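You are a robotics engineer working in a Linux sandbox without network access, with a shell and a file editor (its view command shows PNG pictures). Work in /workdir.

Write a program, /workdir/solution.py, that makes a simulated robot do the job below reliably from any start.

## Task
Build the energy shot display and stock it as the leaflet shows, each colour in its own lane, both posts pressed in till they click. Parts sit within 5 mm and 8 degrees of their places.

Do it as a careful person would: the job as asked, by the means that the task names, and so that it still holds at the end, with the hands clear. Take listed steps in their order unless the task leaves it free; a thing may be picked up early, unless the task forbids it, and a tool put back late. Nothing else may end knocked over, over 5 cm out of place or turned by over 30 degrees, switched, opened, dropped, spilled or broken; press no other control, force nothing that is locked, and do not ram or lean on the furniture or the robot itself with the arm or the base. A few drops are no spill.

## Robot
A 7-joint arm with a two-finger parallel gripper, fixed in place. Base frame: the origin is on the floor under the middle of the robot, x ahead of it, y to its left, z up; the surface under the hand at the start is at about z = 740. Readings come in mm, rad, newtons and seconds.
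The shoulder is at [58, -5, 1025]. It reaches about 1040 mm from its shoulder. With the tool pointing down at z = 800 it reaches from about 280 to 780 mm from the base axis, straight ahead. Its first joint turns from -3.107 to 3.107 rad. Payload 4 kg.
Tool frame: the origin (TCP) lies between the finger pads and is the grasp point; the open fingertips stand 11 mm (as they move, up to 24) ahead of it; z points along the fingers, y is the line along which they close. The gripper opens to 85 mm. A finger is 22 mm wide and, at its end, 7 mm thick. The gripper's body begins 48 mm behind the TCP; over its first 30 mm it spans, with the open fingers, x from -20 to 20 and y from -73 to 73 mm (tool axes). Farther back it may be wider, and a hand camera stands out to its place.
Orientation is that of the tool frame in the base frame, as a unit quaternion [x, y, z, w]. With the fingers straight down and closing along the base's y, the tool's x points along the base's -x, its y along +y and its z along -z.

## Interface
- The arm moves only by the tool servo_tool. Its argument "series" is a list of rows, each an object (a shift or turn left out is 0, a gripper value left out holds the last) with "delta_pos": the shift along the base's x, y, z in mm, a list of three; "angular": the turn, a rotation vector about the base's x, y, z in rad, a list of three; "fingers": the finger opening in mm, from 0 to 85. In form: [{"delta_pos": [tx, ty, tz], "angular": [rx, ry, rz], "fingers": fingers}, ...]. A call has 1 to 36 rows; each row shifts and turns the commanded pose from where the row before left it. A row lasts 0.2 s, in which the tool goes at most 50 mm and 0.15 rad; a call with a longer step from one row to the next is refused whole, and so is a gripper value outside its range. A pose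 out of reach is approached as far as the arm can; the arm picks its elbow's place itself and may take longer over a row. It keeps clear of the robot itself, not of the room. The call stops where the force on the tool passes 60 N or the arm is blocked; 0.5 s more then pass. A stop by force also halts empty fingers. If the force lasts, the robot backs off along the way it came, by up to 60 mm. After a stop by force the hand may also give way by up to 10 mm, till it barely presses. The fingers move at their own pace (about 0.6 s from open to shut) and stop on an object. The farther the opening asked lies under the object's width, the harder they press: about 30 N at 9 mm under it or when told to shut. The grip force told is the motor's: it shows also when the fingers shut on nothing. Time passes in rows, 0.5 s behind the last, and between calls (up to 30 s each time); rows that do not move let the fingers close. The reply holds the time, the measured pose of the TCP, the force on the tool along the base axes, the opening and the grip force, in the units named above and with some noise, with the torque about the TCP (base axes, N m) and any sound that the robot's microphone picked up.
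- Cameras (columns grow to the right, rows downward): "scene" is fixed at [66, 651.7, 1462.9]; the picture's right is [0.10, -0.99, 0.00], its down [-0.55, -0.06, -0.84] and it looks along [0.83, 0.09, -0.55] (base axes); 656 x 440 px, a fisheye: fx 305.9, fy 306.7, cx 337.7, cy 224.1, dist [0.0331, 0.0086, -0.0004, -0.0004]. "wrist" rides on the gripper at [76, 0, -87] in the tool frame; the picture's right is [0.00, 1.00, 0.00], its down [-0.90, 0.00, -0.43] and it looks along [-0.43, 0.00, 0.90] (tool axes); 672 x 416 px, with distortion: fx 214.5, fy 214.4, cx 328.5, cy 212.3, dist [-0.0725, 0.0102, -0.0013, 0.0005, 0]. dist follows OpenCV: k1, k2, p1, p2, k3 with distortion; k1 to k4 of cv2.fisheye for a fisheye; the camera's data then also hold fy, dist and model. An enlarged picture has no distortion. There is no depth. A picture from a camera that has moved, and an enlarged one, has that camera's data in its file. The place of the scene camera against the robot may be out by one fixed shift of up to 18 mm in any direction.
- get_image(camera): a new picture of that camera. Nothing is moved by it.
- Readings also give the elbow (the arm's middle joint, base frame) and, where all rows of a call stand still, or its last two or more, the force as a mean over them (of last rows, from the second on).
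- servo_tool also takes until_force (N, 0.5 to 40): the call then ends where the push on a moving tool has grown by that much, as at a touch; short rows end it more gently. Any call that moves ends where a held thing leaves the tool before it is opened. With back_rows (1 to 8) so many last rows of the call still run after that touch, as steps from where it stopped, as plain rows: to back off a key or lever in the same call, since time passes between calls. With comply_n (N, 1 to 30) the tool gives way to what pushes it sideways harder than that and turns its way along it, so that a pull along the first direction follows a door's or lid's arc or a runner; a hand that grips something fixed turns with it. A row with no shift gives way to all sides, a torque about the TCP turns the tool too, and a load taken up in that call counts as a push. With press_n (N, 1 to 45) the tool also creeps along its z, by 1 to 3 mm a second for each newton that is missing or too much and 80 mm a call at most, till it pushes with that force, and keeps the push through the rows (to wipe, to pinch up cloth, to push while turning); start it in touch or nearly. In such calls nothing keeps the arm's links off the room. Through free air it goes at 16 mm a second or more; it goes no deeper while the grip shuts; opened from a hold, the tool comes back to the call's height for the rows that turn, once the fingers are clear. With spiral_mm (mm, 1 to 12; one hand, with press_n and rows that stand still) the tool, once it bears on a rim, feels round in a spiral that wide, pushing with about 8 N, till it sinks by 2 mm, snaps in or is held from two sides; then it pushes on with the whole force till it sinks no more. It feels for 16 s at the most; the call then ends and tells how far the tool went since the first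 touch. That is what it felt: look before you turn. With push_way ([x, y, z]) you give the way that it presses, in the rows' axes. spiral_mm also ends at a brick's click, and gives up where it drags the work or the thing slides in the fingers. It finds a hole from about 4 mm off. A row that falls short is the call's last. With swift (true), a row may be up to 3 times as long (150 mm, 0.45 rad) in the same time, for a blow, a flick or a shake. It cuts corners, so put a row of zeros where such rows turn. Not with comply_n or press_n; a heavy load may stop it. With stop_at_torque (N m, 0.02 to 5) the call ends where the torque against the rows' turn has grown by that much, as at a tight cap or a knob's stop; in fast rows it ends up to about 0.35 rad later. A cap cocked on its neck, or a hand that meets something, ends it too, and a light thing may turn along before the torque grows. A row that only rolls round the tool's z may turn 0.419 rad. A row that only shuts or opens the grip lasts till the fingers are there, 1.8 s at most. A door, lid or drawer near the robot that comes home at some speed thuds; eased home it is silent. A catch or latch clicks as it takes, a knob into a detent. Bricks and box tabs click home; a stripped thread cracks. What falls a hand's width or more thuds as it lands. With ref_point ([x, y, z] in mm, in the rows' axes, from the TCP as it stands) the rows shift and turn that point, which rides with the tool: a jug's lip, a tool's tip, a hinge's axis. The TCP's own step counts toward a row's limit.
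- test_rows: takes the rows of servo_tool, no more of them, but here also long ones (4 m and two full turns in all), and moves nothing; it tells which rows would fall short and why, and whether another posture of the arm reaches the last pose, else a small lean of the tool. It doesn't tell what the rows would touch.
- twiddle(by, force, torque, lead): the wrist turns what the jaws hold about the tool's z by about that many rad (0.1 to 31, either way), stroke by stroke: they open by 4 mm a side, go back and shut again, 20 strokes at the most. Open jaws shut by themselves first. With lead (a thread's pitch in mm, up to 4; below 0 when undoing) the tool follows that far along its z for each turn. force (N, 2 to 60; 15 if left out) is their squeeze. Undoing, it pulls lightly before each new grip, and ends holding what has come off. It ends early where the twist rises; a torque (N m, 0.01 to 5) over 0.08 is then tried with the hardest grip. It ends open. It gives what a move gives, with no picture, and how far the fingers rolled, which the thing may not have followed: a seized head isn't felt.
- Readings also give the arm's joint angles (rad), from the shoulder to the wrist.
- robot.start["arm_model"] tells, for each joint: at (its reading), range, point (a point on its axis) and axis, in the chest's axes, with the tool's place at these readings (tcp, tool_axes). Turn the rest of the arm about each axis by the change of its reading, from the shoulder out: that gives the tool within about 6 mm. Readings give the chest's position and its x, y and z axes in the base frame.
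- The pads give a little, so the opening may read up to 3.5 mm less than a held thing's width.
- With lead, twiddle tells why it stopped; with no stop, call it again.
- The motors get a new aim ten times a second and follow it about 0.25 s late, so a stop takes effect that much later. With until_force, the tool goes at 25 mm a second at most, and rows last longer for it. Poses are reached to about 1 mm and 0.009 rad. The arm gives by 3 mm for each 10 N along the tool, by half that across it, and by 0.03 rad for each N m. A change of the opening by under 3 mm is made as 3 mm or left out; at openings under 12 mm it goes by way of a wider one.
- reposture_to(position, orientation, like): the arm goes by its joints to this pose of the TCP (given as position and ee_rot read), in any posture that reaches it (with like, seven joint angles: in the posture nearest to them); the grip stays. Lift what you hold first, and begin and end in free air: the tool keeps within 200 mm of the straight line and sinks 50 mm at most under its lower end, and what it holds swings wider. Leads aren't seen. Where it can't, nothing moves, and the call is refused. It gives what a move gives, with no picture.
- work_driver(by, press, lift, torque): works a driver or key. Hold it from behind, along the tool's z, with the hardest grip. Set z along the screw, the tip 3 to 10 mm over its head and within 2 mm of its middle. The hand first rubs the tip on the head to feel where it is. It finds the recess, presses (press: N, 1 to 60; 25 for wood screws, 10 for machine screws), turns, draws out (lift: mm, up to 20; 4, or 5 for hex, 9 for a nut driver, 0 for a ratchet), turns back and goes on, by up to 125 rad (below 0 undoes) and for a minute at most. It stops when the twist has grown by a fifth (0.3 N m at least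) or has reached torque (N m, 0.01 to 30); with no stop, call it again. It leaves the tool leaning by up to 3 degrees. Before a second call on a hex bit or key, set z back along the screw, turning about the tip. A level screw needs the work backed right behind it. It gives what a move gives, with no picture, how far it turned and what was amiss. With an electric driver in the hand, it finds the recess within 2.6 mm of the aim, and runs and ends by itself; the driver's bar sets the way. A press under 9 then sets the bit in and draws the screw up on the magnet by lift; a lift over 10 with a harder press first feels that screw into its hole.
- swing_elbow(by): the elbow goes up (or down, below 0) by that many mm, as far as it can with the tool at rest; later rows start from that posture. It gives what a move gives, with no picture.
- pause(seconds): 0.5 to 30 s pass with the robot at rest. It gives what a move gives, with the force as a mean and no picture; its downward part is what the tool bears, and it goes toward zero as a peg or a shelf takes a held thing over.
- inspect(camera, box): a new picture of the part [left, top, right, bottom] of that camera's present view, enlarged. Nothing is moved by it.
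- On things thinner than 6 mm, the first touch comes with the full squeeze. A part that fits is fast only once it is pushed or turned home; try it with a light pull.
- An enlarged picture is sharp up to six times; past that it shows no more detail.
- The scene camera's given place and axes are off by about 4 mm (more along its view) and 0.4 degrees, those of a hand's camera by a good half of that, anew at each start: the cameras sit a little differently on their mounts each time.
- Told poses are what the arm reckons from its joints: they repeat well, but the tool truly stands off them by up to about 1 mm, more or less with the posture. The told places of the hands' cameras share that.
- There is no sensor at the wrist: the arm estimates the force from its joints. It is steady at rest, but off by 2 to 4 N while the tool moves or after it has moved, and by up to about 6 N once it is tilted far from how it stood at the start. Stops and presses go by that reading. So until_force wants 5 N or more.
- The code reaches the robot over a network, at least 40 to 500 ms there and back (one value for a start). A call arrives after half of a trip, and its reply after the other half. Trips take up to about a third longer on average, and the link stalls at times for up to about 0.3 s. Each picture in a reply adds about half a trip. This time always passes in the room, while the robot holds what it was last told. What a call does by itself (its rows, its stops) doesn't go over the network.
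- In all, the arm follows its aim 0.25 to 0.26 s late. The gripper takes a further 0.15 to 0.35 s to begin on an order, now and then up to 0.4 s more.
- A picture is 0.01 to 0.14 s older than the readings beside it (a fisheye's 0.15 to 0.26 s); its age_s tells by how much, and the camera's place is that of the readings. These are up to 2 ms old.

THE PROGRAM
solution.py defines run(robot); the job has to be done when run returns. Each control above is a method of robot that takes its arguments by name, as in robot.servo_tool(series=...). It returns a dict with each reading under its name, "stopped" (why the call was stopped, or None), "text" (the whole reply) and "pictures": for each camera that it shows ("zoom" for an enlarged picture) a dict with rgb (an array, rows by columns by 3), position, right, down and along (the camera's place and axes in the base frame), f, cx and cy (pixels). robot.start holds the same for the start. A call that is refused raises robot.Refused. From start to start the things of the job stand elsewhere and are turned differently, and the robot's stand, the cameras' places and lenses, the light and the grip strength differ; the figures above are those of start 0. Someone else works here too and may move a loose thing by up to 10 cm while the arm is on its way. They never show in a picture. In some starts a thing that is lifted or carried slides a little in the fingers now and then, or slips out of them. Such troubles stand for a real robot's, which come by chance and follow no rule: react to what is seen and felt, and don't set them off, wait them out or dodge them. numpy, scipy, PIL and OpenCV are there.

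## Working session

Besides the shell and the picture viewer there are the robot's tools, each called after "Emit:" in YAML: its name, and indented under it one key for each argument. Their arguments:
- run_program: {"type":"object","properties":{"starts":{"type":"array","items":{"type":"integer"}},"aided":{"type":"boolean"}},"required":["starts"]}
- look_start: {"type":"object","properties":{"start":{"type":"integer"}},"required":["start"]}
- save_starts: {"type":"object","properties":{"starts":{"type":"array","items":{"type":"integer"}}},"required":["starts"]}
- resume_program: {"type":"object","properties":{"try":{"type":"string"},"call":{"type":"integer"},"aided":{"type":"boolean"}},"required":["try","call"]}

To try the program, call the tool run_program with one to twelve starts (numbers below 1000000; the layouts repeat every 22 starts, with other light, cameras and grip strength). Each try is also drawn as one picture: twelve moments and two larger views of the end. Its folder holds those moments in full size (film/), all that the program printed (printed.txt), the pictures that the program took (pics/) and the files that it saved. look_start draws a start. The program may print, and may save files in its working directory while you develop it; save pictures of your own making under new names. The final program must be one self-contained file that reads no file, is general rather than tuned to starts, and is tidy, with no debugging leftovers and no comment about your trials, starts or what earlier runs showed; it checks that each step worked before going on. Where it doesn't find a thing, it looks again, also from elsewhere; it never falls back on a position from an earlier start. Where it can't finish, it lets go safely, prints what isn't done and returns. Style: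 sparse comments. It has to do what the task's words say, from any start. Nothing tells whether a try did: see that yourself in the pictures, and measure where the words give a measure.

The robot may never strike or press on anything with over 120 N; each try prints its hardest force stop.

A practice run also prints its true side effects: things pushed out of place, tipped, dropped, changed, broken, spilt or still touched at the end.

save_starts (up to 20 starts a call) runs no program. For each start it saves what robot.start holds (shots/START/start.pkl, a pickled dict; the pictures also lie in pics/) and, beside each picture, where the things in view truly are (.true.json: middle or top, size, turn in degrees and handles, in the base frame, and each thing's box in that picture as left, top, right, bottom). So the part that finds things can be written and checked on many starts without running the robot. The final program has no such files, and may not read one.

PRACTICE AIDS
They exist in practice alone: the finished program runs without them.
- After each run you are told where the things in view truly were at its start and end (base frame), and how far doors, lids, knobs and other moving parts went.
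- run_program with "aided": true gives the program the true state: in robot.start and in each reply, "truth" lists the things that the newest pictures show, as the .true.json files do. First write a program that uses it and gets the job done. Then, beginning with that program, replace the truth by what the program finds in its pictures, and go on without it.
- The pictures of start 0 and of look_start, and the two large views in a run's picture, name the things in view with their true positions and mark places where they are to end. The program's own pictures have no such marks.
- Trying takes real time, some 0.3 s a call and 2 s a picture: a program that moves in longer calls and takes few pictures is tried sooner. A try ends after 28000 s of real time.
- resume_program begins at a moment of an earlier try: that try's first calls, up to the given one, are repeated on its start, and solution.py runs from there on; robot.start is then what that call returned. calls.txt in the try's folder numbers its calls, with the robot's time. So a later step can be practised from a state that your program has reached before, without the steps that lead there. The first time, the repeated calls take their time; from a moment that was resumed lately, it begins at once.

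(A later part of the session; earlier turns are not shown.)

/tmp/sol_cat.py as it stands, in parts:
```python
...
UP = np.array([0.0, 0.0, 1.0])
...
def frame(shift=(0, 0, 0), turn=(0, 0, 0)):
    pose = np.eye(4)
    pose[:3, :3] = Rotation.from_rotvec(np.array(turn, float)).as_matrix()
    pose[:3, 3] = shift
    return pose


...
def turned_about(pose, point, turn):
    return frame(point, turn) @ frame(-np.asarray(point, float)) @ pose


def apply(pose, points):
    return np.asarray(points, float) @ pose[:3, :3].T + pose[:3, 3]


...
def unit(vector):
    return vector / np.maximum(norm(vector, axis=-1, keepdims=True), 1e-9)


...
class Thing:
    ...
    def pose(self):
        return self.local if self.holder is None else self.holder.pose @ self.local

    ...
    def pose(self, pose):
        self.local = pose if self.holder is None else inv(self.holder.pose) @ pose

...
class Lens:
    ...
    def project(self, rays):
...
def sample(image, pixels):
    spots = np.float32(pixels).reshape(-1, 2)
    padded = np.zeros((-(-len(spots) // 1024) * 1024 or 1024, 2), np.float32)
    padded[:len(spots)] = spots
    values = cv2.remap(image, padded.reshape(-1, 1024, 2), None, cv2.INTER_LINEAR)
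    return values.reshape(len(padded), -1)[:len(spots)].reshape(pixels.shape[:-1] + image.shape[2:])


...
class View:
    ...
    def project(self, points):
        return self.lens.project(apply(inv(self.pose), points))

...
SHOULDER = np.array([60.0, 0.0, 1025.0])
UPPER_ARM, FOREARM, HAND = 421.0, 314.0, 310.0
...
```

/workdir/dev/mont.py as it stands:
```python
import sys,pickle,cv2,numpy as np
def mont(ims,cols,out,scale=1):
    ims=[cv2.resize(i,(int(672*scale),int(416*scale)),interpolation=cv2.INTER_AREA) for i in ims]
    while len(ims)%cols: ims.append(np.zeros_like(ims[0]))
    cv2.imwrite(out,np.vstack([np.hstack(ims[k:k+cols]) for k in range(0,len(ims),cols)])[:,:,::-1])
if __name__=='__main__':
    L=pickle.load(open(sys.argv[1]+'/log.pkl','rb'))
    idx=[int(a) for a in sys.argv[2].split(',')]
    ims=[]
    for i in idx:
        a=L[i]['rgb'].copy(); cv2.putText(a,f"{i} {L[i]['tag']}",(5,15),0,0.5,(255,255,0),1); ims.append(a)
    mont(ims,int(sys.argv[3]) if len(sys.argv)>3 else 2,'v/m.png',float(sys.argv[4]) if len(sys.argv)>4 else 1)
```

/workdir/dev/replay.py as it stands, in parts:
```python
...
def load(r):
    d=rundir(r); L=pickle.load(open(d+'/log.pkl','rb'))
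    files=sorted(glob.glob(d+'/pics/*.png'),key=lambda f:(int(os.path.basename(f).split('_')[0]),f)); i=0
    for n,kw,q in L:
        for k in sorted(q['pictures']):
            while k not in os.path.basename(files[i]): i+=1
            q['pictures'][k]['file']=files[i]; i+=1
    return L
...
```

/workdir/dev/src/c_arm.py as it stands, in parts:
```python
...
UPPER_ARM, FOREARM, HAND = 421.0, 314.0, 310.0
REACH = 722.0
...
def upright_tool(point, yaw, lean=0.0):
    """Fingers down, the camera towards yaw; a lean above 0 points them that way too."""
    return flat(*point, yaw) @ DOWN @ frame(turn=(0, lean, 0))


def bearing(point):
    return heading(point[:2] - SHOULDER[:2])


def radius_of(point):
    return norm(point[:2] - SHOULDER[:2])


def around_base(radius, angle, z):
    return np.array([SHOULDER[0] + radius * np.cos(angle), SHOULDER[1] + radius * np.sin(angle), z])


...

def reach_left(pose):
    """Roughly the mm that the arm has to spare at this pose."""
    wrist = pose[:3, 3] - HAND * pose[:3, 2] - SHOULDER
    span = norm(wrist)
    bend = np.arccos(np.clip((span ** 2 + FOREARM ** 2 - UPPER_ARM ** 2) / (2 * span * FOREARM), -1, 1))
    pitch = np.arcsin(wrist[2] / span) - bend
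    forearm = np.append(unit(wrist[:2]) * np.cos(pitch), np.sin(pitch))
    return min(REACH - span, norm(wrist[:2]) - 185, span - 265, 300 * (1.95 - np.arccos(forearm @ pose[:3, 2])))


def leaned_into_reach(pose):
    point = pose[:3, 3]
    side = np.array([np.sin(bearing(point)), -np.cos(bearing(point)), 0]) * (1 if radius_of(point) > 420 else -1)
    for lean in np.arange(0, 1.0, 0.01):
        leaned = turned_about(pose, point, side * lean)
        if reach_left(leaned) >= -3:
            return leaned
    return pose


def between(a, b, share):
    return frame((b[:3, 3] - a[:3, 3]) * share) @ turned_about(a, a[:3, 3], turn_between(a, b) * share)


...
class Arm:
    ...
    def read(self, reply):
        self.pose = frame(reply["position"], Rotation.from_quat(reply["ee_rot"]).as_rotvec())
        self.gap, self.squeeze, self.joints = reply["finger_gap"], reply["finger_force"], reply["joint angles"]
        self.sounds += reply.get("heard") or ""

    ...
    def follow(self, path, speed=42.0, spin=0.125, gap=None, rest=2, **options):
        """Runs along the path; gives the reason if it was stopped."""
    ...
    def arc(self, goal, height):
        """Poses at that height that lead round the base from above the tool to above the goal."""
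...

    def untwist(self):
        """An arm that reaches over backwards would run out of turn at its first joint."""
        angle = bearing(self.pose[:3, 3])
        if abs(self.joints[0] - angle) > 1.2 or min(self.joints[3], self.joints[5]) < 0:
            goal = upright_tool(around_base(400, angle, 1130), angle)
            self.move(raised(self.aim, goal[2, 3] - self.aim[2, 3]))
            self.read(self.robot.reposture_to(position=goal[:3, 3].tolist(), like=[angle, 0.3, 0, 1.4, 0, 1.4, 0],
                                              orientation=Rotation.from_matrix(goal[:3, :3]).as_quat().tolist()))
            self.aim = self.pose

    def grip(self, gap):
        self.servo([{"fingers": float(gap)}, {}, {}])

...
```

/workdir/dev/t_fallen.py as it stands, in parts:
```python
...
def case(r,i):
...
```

```bash
cd /workdir && cat dev/src/f_job.py
```

```text
# ---------------------------------------------------------------- seating a part

SEAT_DEPTH = {"panel": 22, "divider": 22, "tag": 22, "bottle": 22, "post": 22, "header": 16}
NUDGES = np.vstack([np.zeros((2, 3)), ring(1.2, count=4), ring(2.2, count=8)[1::2], ring(2.6, count=2)])


class Seating:
    """Brings the part in the hand home into its seat, given in the foot's frame."""

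    def __init__(self, bench, seat):
        self.bench, self.arm, self.foot, self.part = bench, bench.arm, bench.foot, bench.arm.load
        self.depth = SEAT_DEPTH[self.part.kind]
        self.seat = seat

    @property
    def mouth(self):
        return raised(self.foot.pose @ self.seat, self.depth)

    @property
    def height(self):
        return self.part.pose[2, 3] - self.mouth[2, 3]

    @property
    def clicked(self):
        return self.part.kind == "post" and any(word in self.arm.sounds for word in ("snap", "click"))

    def tool(self, height, offset=np.eye(4)):
        return raised(self.mouth, height) @ offset @ inv(self.part.local)

    def approach(self):
        high = max(self.bench.table + 115 - self.mouth[2, 3], 35)
        self.bench.go(leaned_into_reach(self.tool(high)))
        fit = Fit([self.arm.look()], self.foot, self.bench.things, on_table(3, 0.02), (4, 2, 1))
        if fit.count > 250 and fit.support > 0.5:
            self.foot.pose = fit.pose
        elif fit.count > 250 or fit.support < 0.25:
            self.bench.review(self.foot)
            self.bench.go(leaned_into_reach(self.tool(high)))
        self.arm.move(self.tool(25), speed=5, until_force=12)

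    def aim(self, doubt):
        """Sees the seat and the part in one picture, so that the camera's errors cancel."""
        view = self.arm.look(np.vstack([self.part.corners, apply(self.mouth, ring(40))]))
        if self.part.kind != "header":
            self.bench.confirm([view], self.foot, on_table(1, 0.004), (2, 1, 0.6), self.mouth)
        across = self.arm.pose[:3, 1]
        pivot = flat(*self.arm.pose[:3, 3], heading(across) + np.pi / 2)
        self.bench.confirm([view], self.part, (doubt, 0.3, 0, 0, 0.015, 0), (2 * doubt, 1.5, 0.6), pivot)

    def touch(self):
        """Sets the part down beside its seat, which levels it in the fingers and tells how far it hangs."""
        beside = flat(11, 0) if self.part.kind == "header" else flat(0, 6)
        self.arm.move(self.tool(self.height, beside), speed=5, rest=0)
        force = 15 if self.part.kind in LONG else 7
        if not self.arm.follow(straight(self.arm.aim, self.tool(-16, beside)), speed=2, until_force=force):
            raise Trouble("there is nothing to be felt beside its seat")
        offset = inv(self.mouth) @ self.part.pose
        self.part.pose = self.mouth @ flat(*offset[:2, 3], 0, heading(offset[:, 0]))
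        self.arm.move(self.tool(6, beside), speed=5, rest=0)
        self.arm.move(self.tool(14), speed=5)

    def way_in(self, nudge):
        """A long plate goes in with one corner first, which then slides to the slot's end."""
        stages = [self.tool(10, nudge), self.tool(-self.depth - 8, nudge)]
        if self.part.kind in ("panel", "divider"):
            half = self.part.shape.size[0] / 2

            def tipped(side, height, shift):
                tilt = turned_about(flat(side * shift, 0), (side * half, 0, 0), (0, side * 4 / half, 0))
                return self.tool(height, nudge @ tilt)

            first = max((-1, 1), key=lambda side: reach_left(tipped(side, 0, 0)))
            stages[:1] = [tipped(first, *stage) for stage in ((8, -2.5), (-3, -2.5), (-5, 1.5), (-10, 1.2))]
            stages.insert(-1, self.tool(-12, nudge))
        return [self.tool(self.height - 1, nudge)] + [p for a, b in zip(stages, stages[1:]) for p in straight(a, b)]

    def lower(self, nudge):
        """Whether the part went all the way down; a mere brush on the way is pushed past."""
        path = self.way_in(nudge)
        for _ in range(4):
            before = self.arm.pose[2, 3]
            stopped = self.arm.follow([pose for pose in path if pose[2, 3] < before - 0.5], speed=2, until_force=8)
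            if self.height < 3 - self.depth or self.clicked:
                return True
            if not stopped or before - self.arm.pose[2, 3] < 0.7 or self.height > 2:
                break
        return False

    def press(self):
        for force in (16, 26, 36, 45, 45, 45):
            if not self.clicked:
                self.arm.servo([{}] * 6, press_n=force, push_way=[0, 0, -1])
        return self.clicked

    def run(self):
        kind = self.part.kind
        self.approach()
        self.arm.sounds = ""
        for attempt, nudge in enumerate(NUDGES * (1.6 if kind == "header" else 1)):
            if attempt or kind in LONG:
                self.touch()
            self.aim(2.5 if attempt or kind in LONG else 1)
            if self.lower(frame(nudge)) and (kind != "post" or self.press()):
                return
            self.arm.move(raised(self.arm.aim, self.depth + 8), speed=6, rest=0)
        raise Trouble("it doesn't go in")


# ---------------------------------------------------------------- the job

# Where the foot and the rack can be pulled by: the web between two wells, and a divider. Tool, width, opening.
HANDLES = {"foot": (upright_tool((40, DIVIDER_ROW, FOOT_TOP + 5), np.pi / 2), 51.5, 68),
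           "rack": (upright_tool((25, 10.2, 55), np.pi / 2), 5, 24)}

Step = namedtuple("Step", "kind colour seat")


class Job:
    def __init__(self, robot):
        self.arm = Arm(robot)
        self.bench = Bench(self.arm)
        self.steps, self.grip = None, None

    def leaflet_steps(self):
        lanes, floor = self.bench.lanes.items(), FOOT_TOP - SEAT_DEPTH["post"]
        return ([Step("panel", "yellow", flat(0, PANEL_ROW, floor))]
                + [Step("divider", "white", flat(x, DIVIDER_ROW, floor, np.pi / 2)) for x in DIVIDER_SLOTS]
                + [Step("bottle", colour, flat(x, y, floor)) for y in WELL_ROWS for colour, x in lanes]
                + [Step("tag", colour, flat(x, TAG_ROW, floor)) for colour, x in lanes]
                + [Step("post", "grey", flat(x, POST_ROW, floor)) for x in POST_HOLES]
                + [Step("header", "red", flat(0, POST_ROW, floor + SHAPES["post"].size[2] - SEAT_DEPTH["header"]))])

    def parts_for(self, step):
        parts = [t for t in self.bench.things if (t.kind, t.colour) == step[:2] and t.holder is not self.bench.foot]
        return sorted(parts, key=lambda part: radius_of(part.middle))

    def plan_seating(self, part, step):
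        return best_plan(self.bench, part, twins(part.kind, self.bench.foot.pose @ step.seat))

    def close_on(self, tool, width):
        self.arm.move(tool, speed=5, until_force=10)
        self.arm.grip(max(width - 10, 0))
        if not (self.arm.gripping and -4.5 < self.arm.gap - width < 2.5):
            raise Trouble("the fingers didn't get it")

    def bring_into_reach(self, holder):
        """Pulls the foot or the rack a little nearer if that brings a long part or its seat into reach."""
        bench, home = self.bench, holder.pose

        def lacking(shift):
            holder.pose = frame(shift + 4 * unit((holder.middle - SHOULDER) * (1, 1, 0))) @ home
            count = sum(self.plan_seating(self.parts_for(step)[-1], step).grip is None
                        for step in self.steps if step.kind in LONG)
            holder.pose = home
            return count

        if not lacking(0):
            return
        riders = [t for t in bench.things if holder in (t, t.holder)]
        shifts = [apply(flat(0, 0, 0, bearing(holder.middle) + angle), (-length, 0, 0))
                  for length in (22, 42) for angle in (0, -0.6, 0.6)]
        shift = min([np.zeros(3)] + [s for s in shifts if bench.clearance(holder.skin + s + 5 * UP, riders) > 4],
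                    key=lacking)
        if shift.any():
            handle, width, opening = HANDLES[holder.kind]
            tool = min((home @ handle @ flat(0, 0, 0, turn) for turn in (0, np.pi)), key=reach_cost)
            bench.go(leaned_into_reach(raised(tool, 50)), opening)
            try:
                self.close_on(tool, width)
                self.arm.move(frame(shift) @ tool, speed=4)
                holder.pose = frame(shift) @ home
            finally:
                self.arm.grip(opening)
            bench.review(holder)

    def take(self, part, plan):
        arm, bench, grip = self.arm, self.bench, plan.grip
        part.pose, self.grip = plan.start, grip
        bench.go(leaned_into_reach(backed_off(part.pose @ grip.tool, grip.approach)), grip.opening)
        views = [arm.look()]
        if part.holder:
            bench.confirm(views, part.holder, on_table(4, 0.02))
        if not bench.confirm(views, part, on_table(0.5, 0.01) if part.holder else on_table(4, 0.03)):
            raise Trouble("it isn't where it was")
        arm.move(backed_off(part.pose @ grip.tool, grip.approach - 12))
        self.close_on(part.pose @ grip.tool, grip.width)
        part.hand_to(arm)
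        part.local, arm.load = frame((part.local @ grip.tool)[:3, 3] * (1, 0, 1)) @ inv(grip.tool), part
        arm.move(raised(arm.aim, 30), speed=6, rest=0)

    def let_go(self):
        self.arm.grip(self.grip.release)
        self.arm.move(backed_off(self.arm.aim, 30), speed=10, rest=0)

    def set_down(self, goal):
        arm, part = self.arm, self.arm.load
        tool = goal @ inv(part.local)
        self.bench.go(leaned_into_reach(raised(tool, 32)))
        arm.follow(straight(arm.aim, raised(tool, -10)), speed=2, until_force=6)
        arm.unload(None)
        part.pose = goal
        self.let_go()

    def put_aside(self):
        """Stands the part in the hand on a free spot of the table."""
        bench, part = self.bench, self.arm.load
        goals = table_places(bench, part, chain(*RESTS))
        _, goal = cheapest(goals, self.grip, np.inf, lambda pose, tool: (
            room_cost(bench, part, tool, (self.grip.release,)) + standing_cost(bench, part, pose)))
        if goal is None:
            raise Trouble("there is no room to put it down")
        self.set_down(goal)

    def next_move(self, parts, step):
        """A part and a plan that seats it or, failing that, leaves it handier on the table."""
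        for turns, part in product((None, *RESTS), parts):
            plan = (best_plan(self.bench, part, table_places(self.bench, part, turns), to_table=True) if turns
                    else self.plan_seating(part, step))
            if plan.grip:
                return part, plan, turns is None
        raise Trouble("no grip gets at it")

    def fill(self, step):
        parts = self.parts_for(step)
        for _ in range(14):
            part, plan, to_seat = self.next_move(parts, step)
            parts = [part]
            try:
                self.take(part, plan)
                if not to_seat:
                    self.set_down(plan.goal)
                    continue
                seat = inv(self.bench.foot.pose) @ plan.goal
                Seating(self.bench, seat).run()
            except Trouble as trouble:
                print(f"{part}: {trouble}; looking again")
                if self.arm.load:
                    self.put_aside()
                else:
                    self.arm.grip(plan.grip.opening)
                self.bench.review(part)
            else:
                self.arm.unload(self.bench.foot)
                part.local = seat
                return self.let_go()
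        raise Trouble("too many attempts failed")

    def work(self):
        self.arm.untwist()
        self.bench.survey()
        self.steps = self.leaflet_steps()
        for holder in self.bench.things:
            if holder.kind in HANDLES:
                self.bring_into_reach(holder)
        while self.steps:
            if self.steps[0].kind == "header":
                self.bench.review(self.bench.foot)
            self.fill(self.steps[0])
            del self.steps[0]

    def withdraw(self):
        if self.arm.load:
            self.put_aside()
        angle = bearing(self.arm.pose[:3, 3])
        self.bench.go(upright_tool(around_base(400, angle, self.bench.table + 320), angle), 85)


def run(robot):
    job = Job(robot)
    try:
        job.work()
        print("The display is built and stocked.")
    except (Trouble, robot.Refused) as trouble:
        left = ", ".join(f"{step.colour} {step.kind}" for step in job.steps or ()) or "the whole display"
        print(f"Not done: {left} ({trouble})")
    try:
        job.withdraw()
    except (Trouble, robot.Refused) as trouble:
        print(f"The hand couldn't withdraw: {trouble}")
```

```bash
cd /workdir && cat dev/x_log.py dev/x_drop.py dev/brief.sh dev/raw.sh dev/lib.py
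```

```text
import pickle as _pk, traceback as _tb, time as _tm
np.set_printoptions(precision=2, suppress=True, linewidth=200)
_LOG = []


class _Rec:
    def __init__(self, robot):
        self._r, self.start, self.Refused = robot, robot.start, robot.Refused
        self._keep('start', {}, robot.start)

    def _keep(self, name, kw, r):
        q = dict(r)
        q['pictures'] = {k: dict(p, rgb=None) for k, p in r.get('pictures', {}).items()}
        _LOG.append((name, kw, q))
        if name not in ('start', 'get_image', 'inspect'):
            extra = {k: v for k, v in r.items() if k not in ('stopped', 'text', 'clock', 'position', 'ee_rot', 'force', 'moment', 'finger_gap', 'finger_force', 'joint angles', 'elbow', 'chest position', 'chest axes', 'pictures', 'truth', 'mean force', 'stops so far') and not k.lstrip().startswith(("joints allow", "stopped in", "the tool went"))}
            print('      c%d %.0fs' % (len(_LOG) - 1, r['clock']), name[:5], len(kw.get('series', ())), {k: v for k, v in kw.items() if k != 'series'} or '', r.get('position'), 'F', r.get('force'), 'g', r.get('finger_gap'), r.get('finger_force'), (r['stopped'] or '').split(';')[0].replace('the force on the tool changed by as much as was asked', 'FORCE'), extra or '')

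    def __getattr__(self, name):
        def call(**kw):
            r = getattr(self._r, name)(**kw)
            self._keep(name, kw, r)
            return r
        return call


_fit_init, _run, _FITS, _LAST = Fit.__init__, run, [], []


def _fit(self, views, thing, *a, **k):
    _fit_init(self, views, thing, *a, **k)
    _LAST[:] = [self]
    if len(views) <= 3:
        _FITS.append(self if _KEEP else None)
        print('      f%d c%d' % (len(_FITS) - 1, len(_LOG) - 1), thing, 'n', self.count, 'sup %.2f' % self.support, self.change[:3], np.degrees(self.change[3:]), 'sd', self.spread[:3])


Fit.__init__, _KEEP = _fit, False


def _trace(cls, name, before=None, after=None):
    old = getattr(cls, name)

    def new(self, *a, **k):
        if before:
            print(before(self, *a, **k))
        r = old(self, *a, **k)
        if after:
            print(after(self, r, *a, **k))
        return r
    setattr(cls, name, new)


_off = lambda s: (inv(s.mouth) @ s.part.pose)[:3, 3].round(1)
_trace(Job, 'fill', lambda s, st: '## c%d %s %s' % (len(_LOG), st.colour, st.kind))
_trace(Job, 'set_down', lambda s, g: '   SETDOWN c%d %s' % (len(_LOG), g[2].round(1)))
_trace(Seating, 'lower', None, lambda s, r, n: '   down %s' % _off(s))
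_trace(Seating, 'press', None, lambda s, r: '   press %s' % r)
_trace(Seating, 'touch', lambda s: setattr(s, '_l', s.part.local) or '', lambda s, r: '   touch %.1f' % (s.part.pose - s.arm.pose @ s._l)[2, 3])
_trace(Bench, 'review', lambda s, t: '   REVIEW c%d %s' % (len(_LOG), t), lambda s, r, t: '   at %s %s' % (t.middle.round(), t.pose[2, :3]))
_trace(Bench, 'confirm', None, lambda s, r, v, t, *a, **k: '   %s %.2f%s' % (t.kind[:2], _LAST[0].support, '' if norm(_LAST[0].change[:3]) < 1.2 else ' d%.1f' % norm(_LAST[0].change[:3])))
_fallen, _CASES = find_fallen, []


def find_fallen(views, thing, middle, half, others, ground):
    fits = _fallen(views, thing, middle, half, others, ground)
    print('   FALLEN%d' % len(_CASES), thing, ' '.join('%.2f/%.2f' % (f.score, f.support) for f in fits[:3]))
    m = views[0].mount
    _CASES.append(dict(calls=[(v.call, v.gap) for v in views], mount=(m.told, m.error, m.cast), thing=(thing.kind, thing.colour, thing.pose), middle=middle,
                       others=[(t.kind, t.colour, t.pose) for t in others if t is not thing], found=fits[0].pose))
    return fits


_look = Arm.look


def _newlook(self, *a, **k):
    v = _look(self, *a, **k)
    v.call = len(_LOG) - 1
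    return v


Arm.look = _newlook


def run(robot):
    try:
        _run(_Rec(robot))
    except Exception:
        _tb.print_exc()
        print(_tb.format_exc())
    if not _KEEP:
        _pk.dump(_LOG, open('log.pkl', 'wb'))
        _pk.dump(_CASES, open('fallen.pkl', 'wb'))
        print('cpu', round(_tm.process_time()), 'clock', _LOG[-1][2].get('clock'))
        print(' ' * 2500 + '.')


_P = {'panel': 0.8, 'divider': 0.5, 'bottle': 0.25, 'tag': 0.6, 'post': 0.7, 'header': 1.0}
_D = {}
_fill0, _servo0, _review0, _again0 = Job.fill, Arm.servo, Bench.review, Bench.find_again


def _fill(self, step):
    if 'rng' not in _D:
        _D['rng'] = np.random.default_rng(int(1000 * abs(self.arm.robot.start['pictures']['wrist']['cx'])) + _SEED)
    r = _D['rng']
    _D['left'] = int(r.integers(4, 24)) if r.random() < _P[step.kind] else None
    _D['job'], _D['takes'] = self, 0
    try:
        _fill0(self, step)
    except Trouble as t:
        print('   GAVE UP looking', t)
        if self.arm.load:
            raise
        if _D['part'] in self.bench.things:
            _D['part'].hand_to(self.bench.foot)


def _servo(self, rows, **o):
    if self.load and _D.get('left') is not None and not o:
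        if _D['left'] < len(rows):
            k, _D['left'] = _D['left'], None
            rows = [dict(r) for r in rows[:k + 2]] + [{}, {}]
            rows[max(k - 1, 0)]['fingers'] = min(self.gap + 12, 85)
            print('   DROP c%d' % len(_LOG))
    
        else:
            _D['left'] -= len(rows)
    return _servo0(self, rows[:36], **o)


def _review(self, thing):
    _D['n'], _D['thing'] = 0, thing
    return _review0(self, thing)


def _again(self, views, thing, middle):
    ok = _again0(self, views, thing, middle)
    _D['n'] += thing is _D['thing']
    if not ok and _D['n'] >= 2:
        raise Trouble('two spots searched')
    return ok


_take0 = Job.take


def _take(self, part, plan):
    _D['part'] = part
    _D['takes'] += 1
    if _D['takes'] > 7:
        raise_later()
    return _take0(self, part, plan)


_next0 = Job.next_move


def _next(self, parts, step):
    _D['part'] = parts[0]
    if _D['takes'] >= 7:
        raise Trouble('seven takes')
    return _next0(self, parts, step)


Job.fill, Arm.servo, Bench.review, Bench.find_again, Job.take, Job.next_move = _fill, _servo, _review, _again, _take, _next
_SEED = 0
#!/bin/sh
# one line per step; ODD=1 shows only the steps with something unusual
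for d in "$@"; do echo "=== $d"; grep -v '^      [cf][0-9]' /workdir/runs/$d/printed.txt | grep . | tr -s ' ' | awk '/^##/{printf "\n"} {printf "%s;", $0} END{print ""}' | sed 's/\[ /[/g; s/ \]/]/g; s/ 0\./ ./g' | awk -v odd=$ODD '!odd || /REVIEW c[0-9]* [^b]|looking|down.*down|Not done|Traceback|built|withdraw| \.[0-4][0-9][; ]/' | cut -c1-${W:-330}; done
#!/bin/sh
# raw.sh RUNDIR first last : log lines of these calls
awk -v a=$2 -v b=$3 '{if(match($0,/ c[0-9]+ /)) c=substr($0,RSTART+2,RLENGTH-3)+0} c>=a&&c<=b' /workdir/runs/$1/printed.txt | sed 's/{"joints[^}]*}//; s/"joints allow[^]]*]//; s/the commanded.*//' | tr -s ' ' | cut -c1-${W:-190}
import glob,pickle,json,os,sys,time
_src=''.join(open(f).read() for f in sorted(glob.glob('/workdir/dev/src/*.py')))
open('/tmp/sol_cat.py','w').write(_src)
exec(compile(_src,'/tmp/sol_cat.py','exec'))
np.set_printoptions(precision=2,suppress=True,linewidth=170)
from mont import mont
def truth(s):
    T={}
    for c in ('scene','wrist'):
        for t in json.load(open(f'/workdir/shots/{s}/pics/000_{c}.true.json'))['things']: T[(t['name'],tuple(t['centre']))]=t
    return list(T.values())
def overlay(fit,k=0,im=None,gain=0.7):
  for e,local in fit.found:
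    if e.view is not fit.found[k][0].view: continue
    if im is None: im=np.uint8(255*(e.view.rgb/255)**gain*(0.75+0.25*e.view.free[...,None]))
    px=e.view.project(apply(fit.pose@local,e.points)); m=e.misses(fit.pose@local)
    for p,mi,t,sc in zip(px,m,e.trust,e.scale):
        c=(0,0,255) if t<0.25 else (0,255,0) if abs(mi)<max(0.8,0.3*sc) else (255,0,0)
        u,v=int(round(p[0])),int(round(p[1]))
        if 0<=u<im.shape[1] and 0<=v<im.shape[0]: im[max(v-1,0):v+1,max(u-1,0):u+1]=c
  return im
def survey(s):
    d=pickle.load(open(glob.glob(f'/workdir/runs/0[01][09]_start{s}/survey.pkl')[0],'rb'))
    m=Mount(d['mount'])
    return m,[View(p,m,85) for p in d['wide']],[View(p,m,g) for p,g in d['cal']],d['truth']
def csurvey(s):
    m,W,C,T=survey(s); m.error,P=pickle.load(open('/workdir/dev/cal.pkl','rb'))[s]
    foot=Thing('foot','black',P); m.cast=colour_cast(C[1:],foot)
    return foot,W,C,T
def tpose(t): return flat(*t['centre'][:2],t['foot_top_z'][0],np.radians(t['yaw']))
def tri(views,pix,x0=(500,300,800)):
    from scipy.optimize import least_squares
    r=least_squares(lambda p:np.concatenate([v.project(p)-q for v,q in zip(views,pix)]),x0); return r.x,np.abs(r.fun).max()
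def onplane(view,pix,P):
    from scipy.optimize import least_squares
    r=least_squares(lambda p:view.project(apply(P,(p[0],p[1],0)))-pix,(0,0)); return r.x
def bench_of(s):
    class A: pass
    a=A(); a.mount=Mount(pickle.load(open('/workdir/dev/mount.pkl','rb')))
    b=Bench(a); b.things=[Thing(*x) for x in pickle.load(open('/workdir/dev/things.pkl','rb'))[s]]
    b.foot=b.things[0]; b.table=b.foot.pose[2,3]; b.lanes=dict(zip(FLAVOURS,LANES))
    for t in b.things:
        if t.kind in('panel','divider','tag'): t.hand_to([x for x in b.things if x.kind=='rack'][0])
        if t.kind=='post': t.hand_to([x for x in b.things if x.kind=='stand'][0])
    c=np.vstack([t.corners for t in b.things]); b.outline=c[ConvexHull(c[:,:2]).vertices]; a.load=None
    return b
```

View /workdir/start0/pics/000_wrist.png

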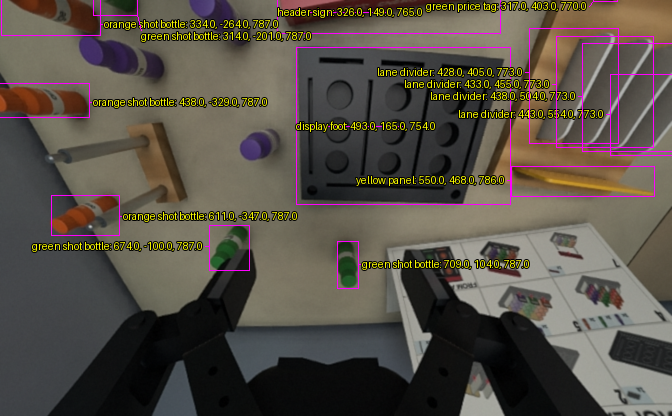

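```bash
cd /workdir && ls runs | tail -30 && ls runs/014_start12 && ODD=1 W=600 dev/brief.sh 015_start6
```

```text
010_start36
010_start37
010_start38
010_start39
010_start40
010_start41
011_start0
011_start11
012_start0
012_start1
012_start2
012_start3
012_start4
012_start5
013_start10
013_start13
013_start14
013_start15
013_start17
013_start19
013_start6
013_start7
013_start8
013_start9
014_start12
014_start15
015_start16
015_start2
015_start6
015_start7
calls.txt
fallen.pkl
film
film.png
log.pkl
pics
printed.txt
solution.py
=== 015_start6
## c48 yellow panel; ra .76; pa .89; DROP c56;yellow panel: it slipped out of the fingers; looking again; REVIEW c58 yellow panel; fo .67; pa .10 d2.7; FALLEN0 yellow panel .71/0.86 .70/0.86 .70/0.86; at [611. 87. 773.] [0. 1. -0.]; pa 1.00; SETDOWN c74 [1. . . 838.1]; pa .10 d2.3;yellow panel: it isn't where it was; looking again; REVIEW c83 yellow panel; fo .93; he .22 d5.0; FALLEN1 red header .88/0.92 .88/0.92 .88/0.92; bo .83; bo .12 d2.6; FALLEN2 purple bottle .49/0.47 .48/0.46 .46/0.38; pa .11 d2.2; FALLEN3 yellow panel .76/0.80 .75/0.80 .75/0.80; at [378. 46. 744.] [0. 1. -0.]; pa .96; 
## c181 white divider; ra .95; di .99; DROP c189;white divider: it slipped out of the fingers; looking again; REVIEW c191 white divider; fo .90; ra .84; bo .81; di .28 d2.1; FALLEN6 white divider .77/0.96 .76/0.97 .75/0.96; at [550. 206. 745.] [0. 1. .]; GAVE UP looking no grip gets at it;
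## c200 white divider; ra .93; di .99; DROP c208;white divider: it slipped out of the fingers; looking again; REVIEW c210 white divider; fo .87; ra .72; di .33; FALLEN7 white divider .62/0.96 .45/0.62 .35/0.44; at [590. 197. 770.] [-0.07 1. -0.06]; di .81 d5.0; SETDOWN c226 [1. . . 808.1]; di .27;white divider: it isn't where it was; looking again; REVIEW c235 white divider; fo .86; bo .75 d6.0; di .26 d3.2; FALLEN8 white divider .70/0.91 .70/0.91 .66/0.91; at [579. -136. 745.] [0. 1. -0.]; di .92; SETDOWN c251 [-1. . . 808.1]; di .86; SETDOWN c263 [-1. . . 808.1]; di .74 d8.2;white divider: t
## c344 purple bottle; bo .70; DROP c352;purple bottle: it slipped out of the fingers; looking again; REVIEW c354 purple bottle; fo .91; bo .11 d3.7; FALLEN9 purple bottle .84/0.86 .84/0.86 .83/0.86; at [395. -38. 759.] [0. 1. -0.]; bo .78 d1.3; SETDOWN c371 [0. . 1. 743.1]; bo .78; fo .72; bo .62; down [0.3 .8 -21.5];
## c421 purple bottle; bo .31 d3.9;purple bottle: it isn't where it was; looking again; REVIEW c425 purple bottle; fo .87; bo .19 d3.8; FALLEN10 purple bottle .60/0.68 .60/0.67 .51/0.52; at [442. 38. 788.] [-0. . 1.]; bo .64; fo .93; bo .97; down [0.1 . -23.8];
## c494 orange tag; ra .89; ta .98; DROP c502;orange tag: it slipped out of the fingers; looking again; REVIEW c504 orange tag; fo .81; ta .13; FALLEN11 orange tag .55/0.64 .55/0.69 .55/0.64; at [529. 124. 774.] [-0.06 .99 -0.14]; ta .81; SETDOWN c520 [0. -1. . 745.6]; ta .81 d2.2; SETDOWN c532 [0. -1. . 745.6]; ta .71; SETDOWN c544 [0. -1. . 745.6]; ta .76; SETDOWN c556 [0. -1. . 745.6]; ta .74; SETDOWN c568 [0. -1. . 745.6]; ta .74; SETDOWN c580 [0. -1. . 745.6]; GAVE UP looking seven takes;
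## c585 green tag; ra .92; ta .87; DROP c593;green tag: it slipped out of the fingers; looking again; REVIEW c595 green tag; ra .89; ta .21 d6.1; FALLEN12 green tag .68/0.62 .68/0.62 .66/0.68; at [448. 231. 756.] [-0.26 .93 -0.25]; ta .81 d1.4; SETDOWN c611 [0. -1. . 745.6]; ta .85 d1.8; SETDOWN c623 [0. -1. . 745.6]; ta .82; SETDOWN c635 [0. -1. . 745.6]; ta .81; SETDOWN c647 [0. -1. . 745.6]; ta .83; SETDOWN c659 [0. -1. . 745.6]; ta .81; SETDOWN c671 [0. -1. . 745.6]; GAVE UP looking seven takes;
## c676 purple tag; ra .91; ta .87; DROP c684;purple tag: it slipped out of the fingers; looking again; REVIEW c686 purple tag; ra .88; ta .15; FALLEN13 purple tag .76/1.00 .76/1.00 .76/1.00; at [422. 442. 747.] [-0.64 .74 .2]; GAVE UP looking no grip gets at it;
## c695 grey post; st .64; po .62; DROP c702;grey post: it slipped out of the fingers; looking again; REVIEW c704 grey post; st .80; po .41; FALLEN14 grey post .41/0.50 .38/0.44 .38/0.45; at [676. -550. 749.] [0. .99 .1]; GAVE UP looking no grip gets at it;
## c713 grey post; st .61; po .68; DROP c721;grey post: it slipped out of the fingers; looking again; REVIEW c723 grey post; fo .90; po .25 d1.3; FALLEN15 grey post .47/0.64 .47/0.64 .46/0.63; at [580. -74. 775.] [0. .93 .37]; po .82; SETDOWN c739 [0. . 1. 743.1]; po .63 d4.4; fo .73; po .76; down [0.5 -0.1 -20.7]; press True; REVIEW c762 black foot; fo .91; at [623. 46. 757.] [0. . 1.];
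## c771 red header; he 1.00; DROP c779;red header: it slipped out of the fingers; looking again; REVIEW c781 red header; fo .92; he .07 d1.3; FALLEN16 red header .83/0.84 .83/0.84 .83/0.84; at [580. 205. 758.] [-0. 1. -0.]; he .99; SETDOWN c797 [1. . . 877.1]; he .96;red header: there is nothing to be felt beside its seat; looking again; SETDOWN c815 [0. . 1. 743.1]; REVIEW c820 red header; he .95; at [644. -194. 768.] [0. . 1.]; he .95;red header: there is nothing to be felt beside its seat; looking again; SETDOWN c842 [0. . 1. 743.1]; REVIEW c847 red header; he .93; at [644. -193. 768.] [0. 
```

```bash
cd /workdir && W=170 dev/raw.sh 013_start8 236 241; echo; W=170 dev/raw.sh 013_start17 182 187; cd dev; python3 t_events.py 013 2>&1 | cut -c1-200 | head -50; python3 -c "
import pickle
L=pickle.load(open('/workdir/runs/014_start12/log.pkl','rb'))
am=L[0][2]['arm_model']
print(am)
"
```

```text
 c236 544s servo 13 {'until_force': 10} [725.9, 365.5, 823.2] F [0.1, -0.1, 0.5] g 50.4 0.2 
 c237 545s servo 3 [725.9, 365.6, 823.7] F [0.2, -0.1, 0.6] g 32.4 25.2 
 held [-0.31 -0. 0.79]
 c238 547s servo 5 [725.8, 365.4, 853.1] F [1.4, 0.5, 1.3] g 32.4 25.4 
 c240 550s servo 17 [674.1, 379.2, 953.9] F [-0.6, -0.5, 0.7] g 23.7 0.0 stopped in row 5: the held thing left the tool 
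 TROUBLE stopped in row 5: the held thing left the tool; 
not done: stopped in row 5: the held thing left the tool; 
cpu 54 clock 549.6
 .

 c182 401s servo 13 {'until_force': 10} [684.5, 376.5, 825.0] F [-0.6, -1.0, 1.0] g 50.4 0.0 
 c183 403s servo 3 [684.1, 376.9, 824.7] F [-0.7, -1.1, 1.4] g 31.9 34.7 
 held [0.14 0. 0.24]
 c184 404s servo 5 [684.1, 376.4, 854.8] F [-0.5, -1.5, 0.3] g 31.9 33.7 
 c186 407s servo 18 [470.9, 399.4, 955.1] F [-1.5, -0.2, 1.8] g 23.2 0.1 stopped in row 10: the held thing left the tool {'heard': 'thud'}
 TROUBLE stopped in row 10: the held thing left the tool; 
not done: stopped in row 10: the held thing left the tool; 
cpu 44 clock 407.2
 .
013_start10
013_start13
013_start14
013_start15
013_start17
  slide 33 yellow panel [-0.2  0.6  2.2] 3
  slide 34 yellow panel [0. 0. 0.] 3
  slide 67 lane divider [-0.5 -0.7  5.5] 0
  heard 186 thud
013_start19
013_start6
  slide 99 lane divider [-0.2 -0.9 -0.8] 2
  moved 371 header sign [669.  86. 854.] 91 90
013_start7
013_start8
  slide 31 yellow panel [-1.8  0.   0.1] 0
  slide 74 lane divider [ 1.   0.2 -0.2] 8
  slide 88 lane divider [-0.6  0.8  2.6] 1
013_start9
  slide 365 header sign [-0.7  1.9 -0.6] 0
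{'at': [0.18588, 0.21328, 0.44209, 1.48004, -0.09163, 1.46904, -2.88555], 'range': [[-3.05433, 3.05433], [-2.19911, 2.19911], [-3.05433, 3.05433], [0.03491, 2.53073], [-3.05433, 3.05433], [-2.04204, 2.04204], [-3.05433, 3.05433]], 'point': [[60.0, 0.0, -128.4], [61.0, -5.3, 0.0], [105.9, -3.3, 205.6], [151.3, 11.1, 410.6], [353.3, -35.4, 388.8], [455.3, -62.0, 378.0], [455.3, -61.8, 210.5]], 'axis': [[0.0, 0.0, 1.0], [-0.1848, 0.9828, 0.0], [-0.208, -0.0391, -0.9773], [0.244, 0.9656, -0.0906], [-0.9622, 0.2527, 0.102], [0.254, 0.9672, 0.0005], [0.0002, -0.0005, 1.0]], 'slides': [False, False, False, False, False, False, False], 'tcp': [455.3, -61.7, 68.5], 'tool_axes': [[-1.0, 0.0007, 0.0002], [0.0007, 1.0, 0.0005], [-0.0002, 0.0005, -1.0]]}
```

```bash
cd /workdir/dev && cat > t_elbow.py <<'E'
from lib import *
for r in sys.argv[1:]:
  for d in sorted(glob.glob(f'/workdir/runs/{r}*')):
    L=pickle.load(open(d+'/log.pkl','rb'))
    J=np.array([q['joint angles'] for n,k,q in L if 'joint angles' in q])
    off=[]
    for n,k,q in L:
        if 'elbow' in q:
            P=frame(q['position'],Rotation.from_quat(q['ee_rot']).as_rotvec())
            w=P[:3,3]-HAND*P[:3,2]-SHOULDER; e=np.array(q['elbow'])-SHOULDER
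            off.append(np.cross(unit(w*(1,1,0)),e)[2])
    off=np.array(off)
    print(d[-12:],'min',J.min(0),'max',J.max(0),'off',off[0].round(),np.percentile(np.abs(off),[50,90,100]).round())
E
python3 t_elbow.py 013 014 015
```

```text
/013_start10 min [-0.09  0.28 -0.94  0.57 -0.62 -0.14 -2.78] max [1.56 1.27 0.74 2.27 0.8  1.53 2.56] off -54.0 [ 36.  97. 158.]
/013_start13 min [-1.13  0.24 -1.45  0.51  0.17  0.48 -2.59] max [ 0.93  1.36 -0.14  2.37  1.13  1.62  2.37] off -160.0 [117. 179. 206.]
/013_start14 min [-0.36  0.35 -1.18  0.37 -0.26 -0.06 -2.05] max [1.72 1.48 0.73 2.22 0.98 1.56 2.45] off -110.0 [ 44. 108. 144.]
/013_start15 min [ 1.35 -1.55  1.2   0.04  0.25  0.6  -2.44] max [ 3.06 -0.26  2.36  2.4   1.48  1.89  2.37] off -214.0 [236. 289. 310.]
/013_start17 min [-0.04  0.29 -1.21  0.49 -0.53  0.29 -1.79] max [1.92 1.46 0.92 2.15 0.73 1.6  2.03] off -9.0 [ 70. 105. 129.]
/013_start19 min [ 0.1   0.22 -0.86  0.43 -0.65  0.3  -2.01] max [1.86 1.25 0.76 2.32 0.72 1.81 2.  ] off -9.0 [ 47. 100. 148.]
s/013_start6 min [-1.04  0.3  -0.8   0.39 -0.26  0.31 -2.43] max [0.97 1.24 0.61 2.37 0.59 1.57 2.17] off 62.0 [ 25.  73. 152.]
s/013_start7 min [-1.06  0.15 -1.3   0.59  0.09  0.35 -2.09] max [ 0.75  1.18 -0.01  2.38  0.93  1.53  2.48] off -123.0 [ 86. 131. 200.]
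s/013_start8 min [ 0.36  0.25 -0.63  0.57 -0.61  0.16 -1.87] max [1.73 1.27 0.45 2.24 0.68 1.69 2.4 ] off -27.0 [16. 64. 78.]
s/013_start9 min [-0.14  0.31 -0.94  0.51 -0.61  0.4  -2.76] max [1.56 1.19 0.78 2.18 0.78 1.56 2.37] off 89.0 [ 41.  89. 158.]
/014_start12 min [-0.29  0.21 -1.41  0.35 -0.5   0.29 -3.  ] max [1.36 1.46 0.64 2.33 1.1  1.67 2.  ] off 25.0 [ 97. 168. 237.]
/014_start15 min [-1.07 -0.73 -0.93  0.59 -0.6   0.37 -1.95] max [2.29 1.15 1.47 2.38 0.74 1.81 2.44] off -214.0 [ 36. 127. 214.]
/015_start16 min [ 0.83  0.23 -0.13  0.35 -0.51  1.13 -1.9 ] max [1.52 1.2  1.08 1.59 0.   1.75 2.12] off -7.0 [ 21.  53. 126.]
s/015_start2 min [-0.86  0.21 -2.08  0.34 -2.48 -2.05 -2.75] max [1.6  1.57 0.9  2.43 1.2  1.98 3.06] off 92.0 [ 82. 183. 297.]
s/015_start6 min [-1.06  0.16 -0.94  0.34 -1.25 -0.51 -2.43] max [1.81 1.44 1.21 2.42 1.78 2.   2.3 ] off 62.0 [ 37. 109. 269.]
s/015_start7 min [-1.68  0.15 -2.06  0.33 -2.64 -2.05 -2.32] max [0.62 1.54 0.   2.53 2.17 1.81 3.06] off -123.0 [112. 197. 312.]
```

```bash
cd /workdir/dev && cat t_fallen.py t_plan.py; cp -r src old5; python3 - <<'E'
import re
p='src/c_arm.py'; s=open(p).read()
a=s.index('def reach_left'); b=s.index('def between')
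s=s[:a]+'''def reach_left(pose):
    """Roughly the mm that the arm has to spare at this pose, with its wrist bent downward."""
    wrist = pose[:3, 3] - HAND * pose[:3, 2] - SHOULDER
    span = norm(wrist)
    bend = np.arccos(np.clip((span ** 2 + FOREARM ** 2 - UPPER_ARM ** 2) / (2 * span * FOREARM), -1, 1))
    pitch = np.arcsin(wrist[2] / span) - bend
    hand = complex(unit(wrist[:2]) @ pose[:2, 2], pose[2, 2]) * np.exp(-1j * pitch)
    return min(REACH - span, norm(wrist[:2]) - 185, span - 265, 300 * (hand.real + 0.37), -300 * (hand.imag + 0.1))


def leaned_into_reach(pose, spare=-3.0):
    point = pose[:3, 3]
    side = np.array([np.sin(bearing(point)), -np.cos(bearing(point)), 0])
    for lean in sorted(range(-100, 101), key=abs):
        leaned = turned_about(pose, point, side * lean / 100)
        if reach_left(leaned) >= spare:
            return leaned
    return pose


'''+s[b:]
a=s.index('    def untwist'); b=s.index('    def grip(self')
s=s[:a]+'''    def mend_posture(self):
        """Keeps the elbow up, and undoes twists in which the arm would run out of turn."""
        angle = bearing(apply(self.pose, -HAND * UP))
        if abs(np.sin(bearing(self.elbow) - angle)) * radius_of(self.elbow) > 130:
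            self.read(self.robot.swing_elbow(by=300))
        if abs(self.joints[0] - angle) > 1.3 or np.abs(self.joints[2:5:2]).max() > 1.7:
            goal = upright_tool(around_base(400, angle, 1130), angle)
            self.follow([leaned_into_reach(pose) for pose in self.arc(goal, goal[2, 3])], speed=25)
            self.read(self.robot.reposture_to(position=goal[:3, 3].tolist(), like=[angle, 0.3, 0, 1.4, 0, 1.4, 0],
                                              orientation=Rotation.from_matrix(goal[:3, :3]).as_quat().tolist()))
            self.aim = self.pose

'''+s[b:]
s=s.replace('''        self.gap, self.squeeze, self.joints = reply["finger_gap"], reply["finger_force"], reply["joint angles"]
''','''        self.gap, self.squeeze = reply["finger_gap"], reply["finger_force"]
        self.joints, self.elbow = reply["joint angles"], np.array(reply["elbow"])
''')
open(p,'w').write(s)
E
grep -n "untwist" src/*.py
```

```text
"""python3 t_fallen.py RUNGLOB [pic] [only=start:idx,...]"""
import os; os.environ['OMP_NUM_THREADS']=os.environ['OPENBLAS_NUM_THREADS']='1'
import replay,multiprocessing as mp
from lib import *
cv2.setNumThreads(1)
def allcases(g):
    out=[]
    for d in sorted(glob.glob('/workdir/runs/'+g+'_start*')):
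        r=os.path.basename(d).replace('_start',':')
        if os.path.exists(d+'/fallen.pkl'): out+=[(r,i) for i in range(len(pickle.load(open(d+'/fallen.pkl','rb'))))]
    return out
def case(r,i):
    c=pickle.load(open(replay.rundir(r)+'/fallen.pkl','rb'))[i]; L=replay.load(r)
    m=Mount(c['mount'][0]); m.error,m.cast=c['mount'][1:]
    V=[View(list(replay.withrgb(L[k][2])['pictures'].values())[0],m,g) for k,g in c['calls']]
    class A: load=None; mount=m
    b=Bench(A()); b.things=[Thing(*t) for t in c['others']]; b.foot=b.things[0]; b.table=b.foot.pose[2,3]; b.lanes=dict(zip(FLAVOURS,LANES))
    lay=int(r.split(':')[1])%22
    b.outline=bench_of(lay+22).outline if lay<20 else np.vstack([t.corners for t in b.things])
    th=Thing(*c['thing']); b.things.append(th)
    T={tuple(t['centre']):t for k,g in c['calls'] for t in L[k][2].get('truth',[]) if th.kind in t['name'] and (th.colour not in FLAVOURS or th.colour in t['name'])}
    T=[t for p,t in T.items() if all(norm(o.middle-p)>6 for o in b.things if o is not th)]
    return c,V,b,th,T
def crop(fit,th,label):
    ims=[]
    for k in range(len(fit.found)):
        v=fit.found[k][0].view; im=cv2.copyMakeBorder(np.uint8(255*(v.rgb/255)**0.7),400,400,400,400,0); S=2
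        u,w=np.int32(v.project(apply(fit.pose,th.shape.middle)).clip(0,(671,415))); h=62
        im=cv2.resize(im[400+w-h:400+w+h,400+u-h:400+u+h],None,fx=S,fy=S,interpolation=cv2.INTER_CUBIC)
        for p in v.project(apply(fit.pose,fit.found[k][0].points[::3])): cv2.circle(im,tuple(np.int32((p-(u-h,w-h)+0.5)*S).tolist()),0,(0,255,255),-1)
        ims.append(im)
    im=np.hstack(ims[:3]); cv2.putText(im,label,(3,14),0,0.5,(255,0,0),2); return im
def one(a):
    c,V,b,th,T=case(*a); t=time.time()
    if 'old' in sys.argv: fits=[Fit(V,th,b.things,(0,)*6,(2,),c['found'])]; fits[0].score=0
    else: fits=find_fallen(V,th,c['middle'],150,b.things,b.skyline(0,th))
    f=fits[0]; th.pose=f.pose; t=time.time()-t
    T=sorted(T,key=lambda t:norm(t['centre']-th.middle))
    line='%s#%d %s %.2f/%.2f %s %s'%(*a,th.kind,f.score,f.support,th.middle.round(),th.pose[2,:3])+(' err %s tilt %s'%((th.middle-T[0]['centre']).round(),T[0]['tilt']) if T else '')+' %ds'%t
    return line.replace('  ',' '),crop(f,th,'%s#%d'%a)
if __name__=='__main__':
    C=allcases(sys.argv[1])
    for a in sys.argv:
        if a.startswith('only='): C=[c for c in C if '%s#%d'%(c[0].split(':')[1],c[1]) in a[5:].split(',') or c[0].split(':')[1] in a[5:].split(',')]
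    R=mp.Pool(2).map(one,C,1)
    for l,_ in R: print(l)
    mont([im for _,im in R],2,'/workdir/v/m.png',1)
import os; os.environ['OMP_NUM_THREADS']=os.environ['OPENBLAS_NUM_THREADS']='1'
from lib import *
import multiprocessing as mp
def one(s):
    b=bench_of(s); t=time.time(); j=Job.__new__(Job); j.bench=b; j.arm=b.arm; j.steps=j.leaflet_steps(); line=''
    b.go=lambda *a,**k:0; j.close_on=lambda tool,w:print(s,'pull reach',reach_left(tool)); b.arm.move=b.arm.grip=lambda *a,**k:0; b.review=lambda h:0
    for h in b.things:
        if h.kind in HANDLES:
            p=h.middle; j.bring_into_reach(h)
            if norm(h.middle-p)>1: line+=' PULL %s %s'%(h.kind,(h.middle-p)[:2].round())
    for st in j.steps:
        for p in j.parts_for(st):
            plan=j.plan_seating(p,st)
            if plan.grip: break
        line+=' %s'%st.kind[0]+('%.1f%s'%(plan.cost,'' if abs(plan.grip.tool[2,2])>0.999 else '/%d'%round(10*np.arcsin(plan.grip.tool[2,0]))) if plan.grip else 'XXX')
        p.holder=b.foot; p.local=st.seat
    print(s,round(radius_of(b.foot.middle)),line.replace('0.','.'),round(time.time()-t),flush=True)
mp.Pool(2).map(one,range(22,42),1)
src/f_job.py:251:        self.arm.untwist()
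```

```bash
cd /workdir/dev && cat > /tmp/h.py <<'E'
import sys; sys.path.insert(0,'/workdir/dev')
from t_fallen import *
ims=[]
for r,i in (('015:6',1),('015:6',16),('015:6',13),('015:6',12)):
    c,V,b,th,T=case(r,i); P=c['found']; sz=th.shape.size
    xs,zs=np.meshgrid(np.arange(-140,140,0.5),np.arange(60,-10,-0.5))
    pts=np.dstack([xs,np.full(xs.shape,sz[1]/2*np.sign(P[2,1])),zs])
    for v in V[:2]:
        ims.append(np.uint8(255*(sample(v.rgb,v.project(apply(P,pts)))/255)**0.7))
mont(ims,2,'/workdir/v/m.png',1)
E
python3 /tmp/h.py
```

```text
(no output)
```

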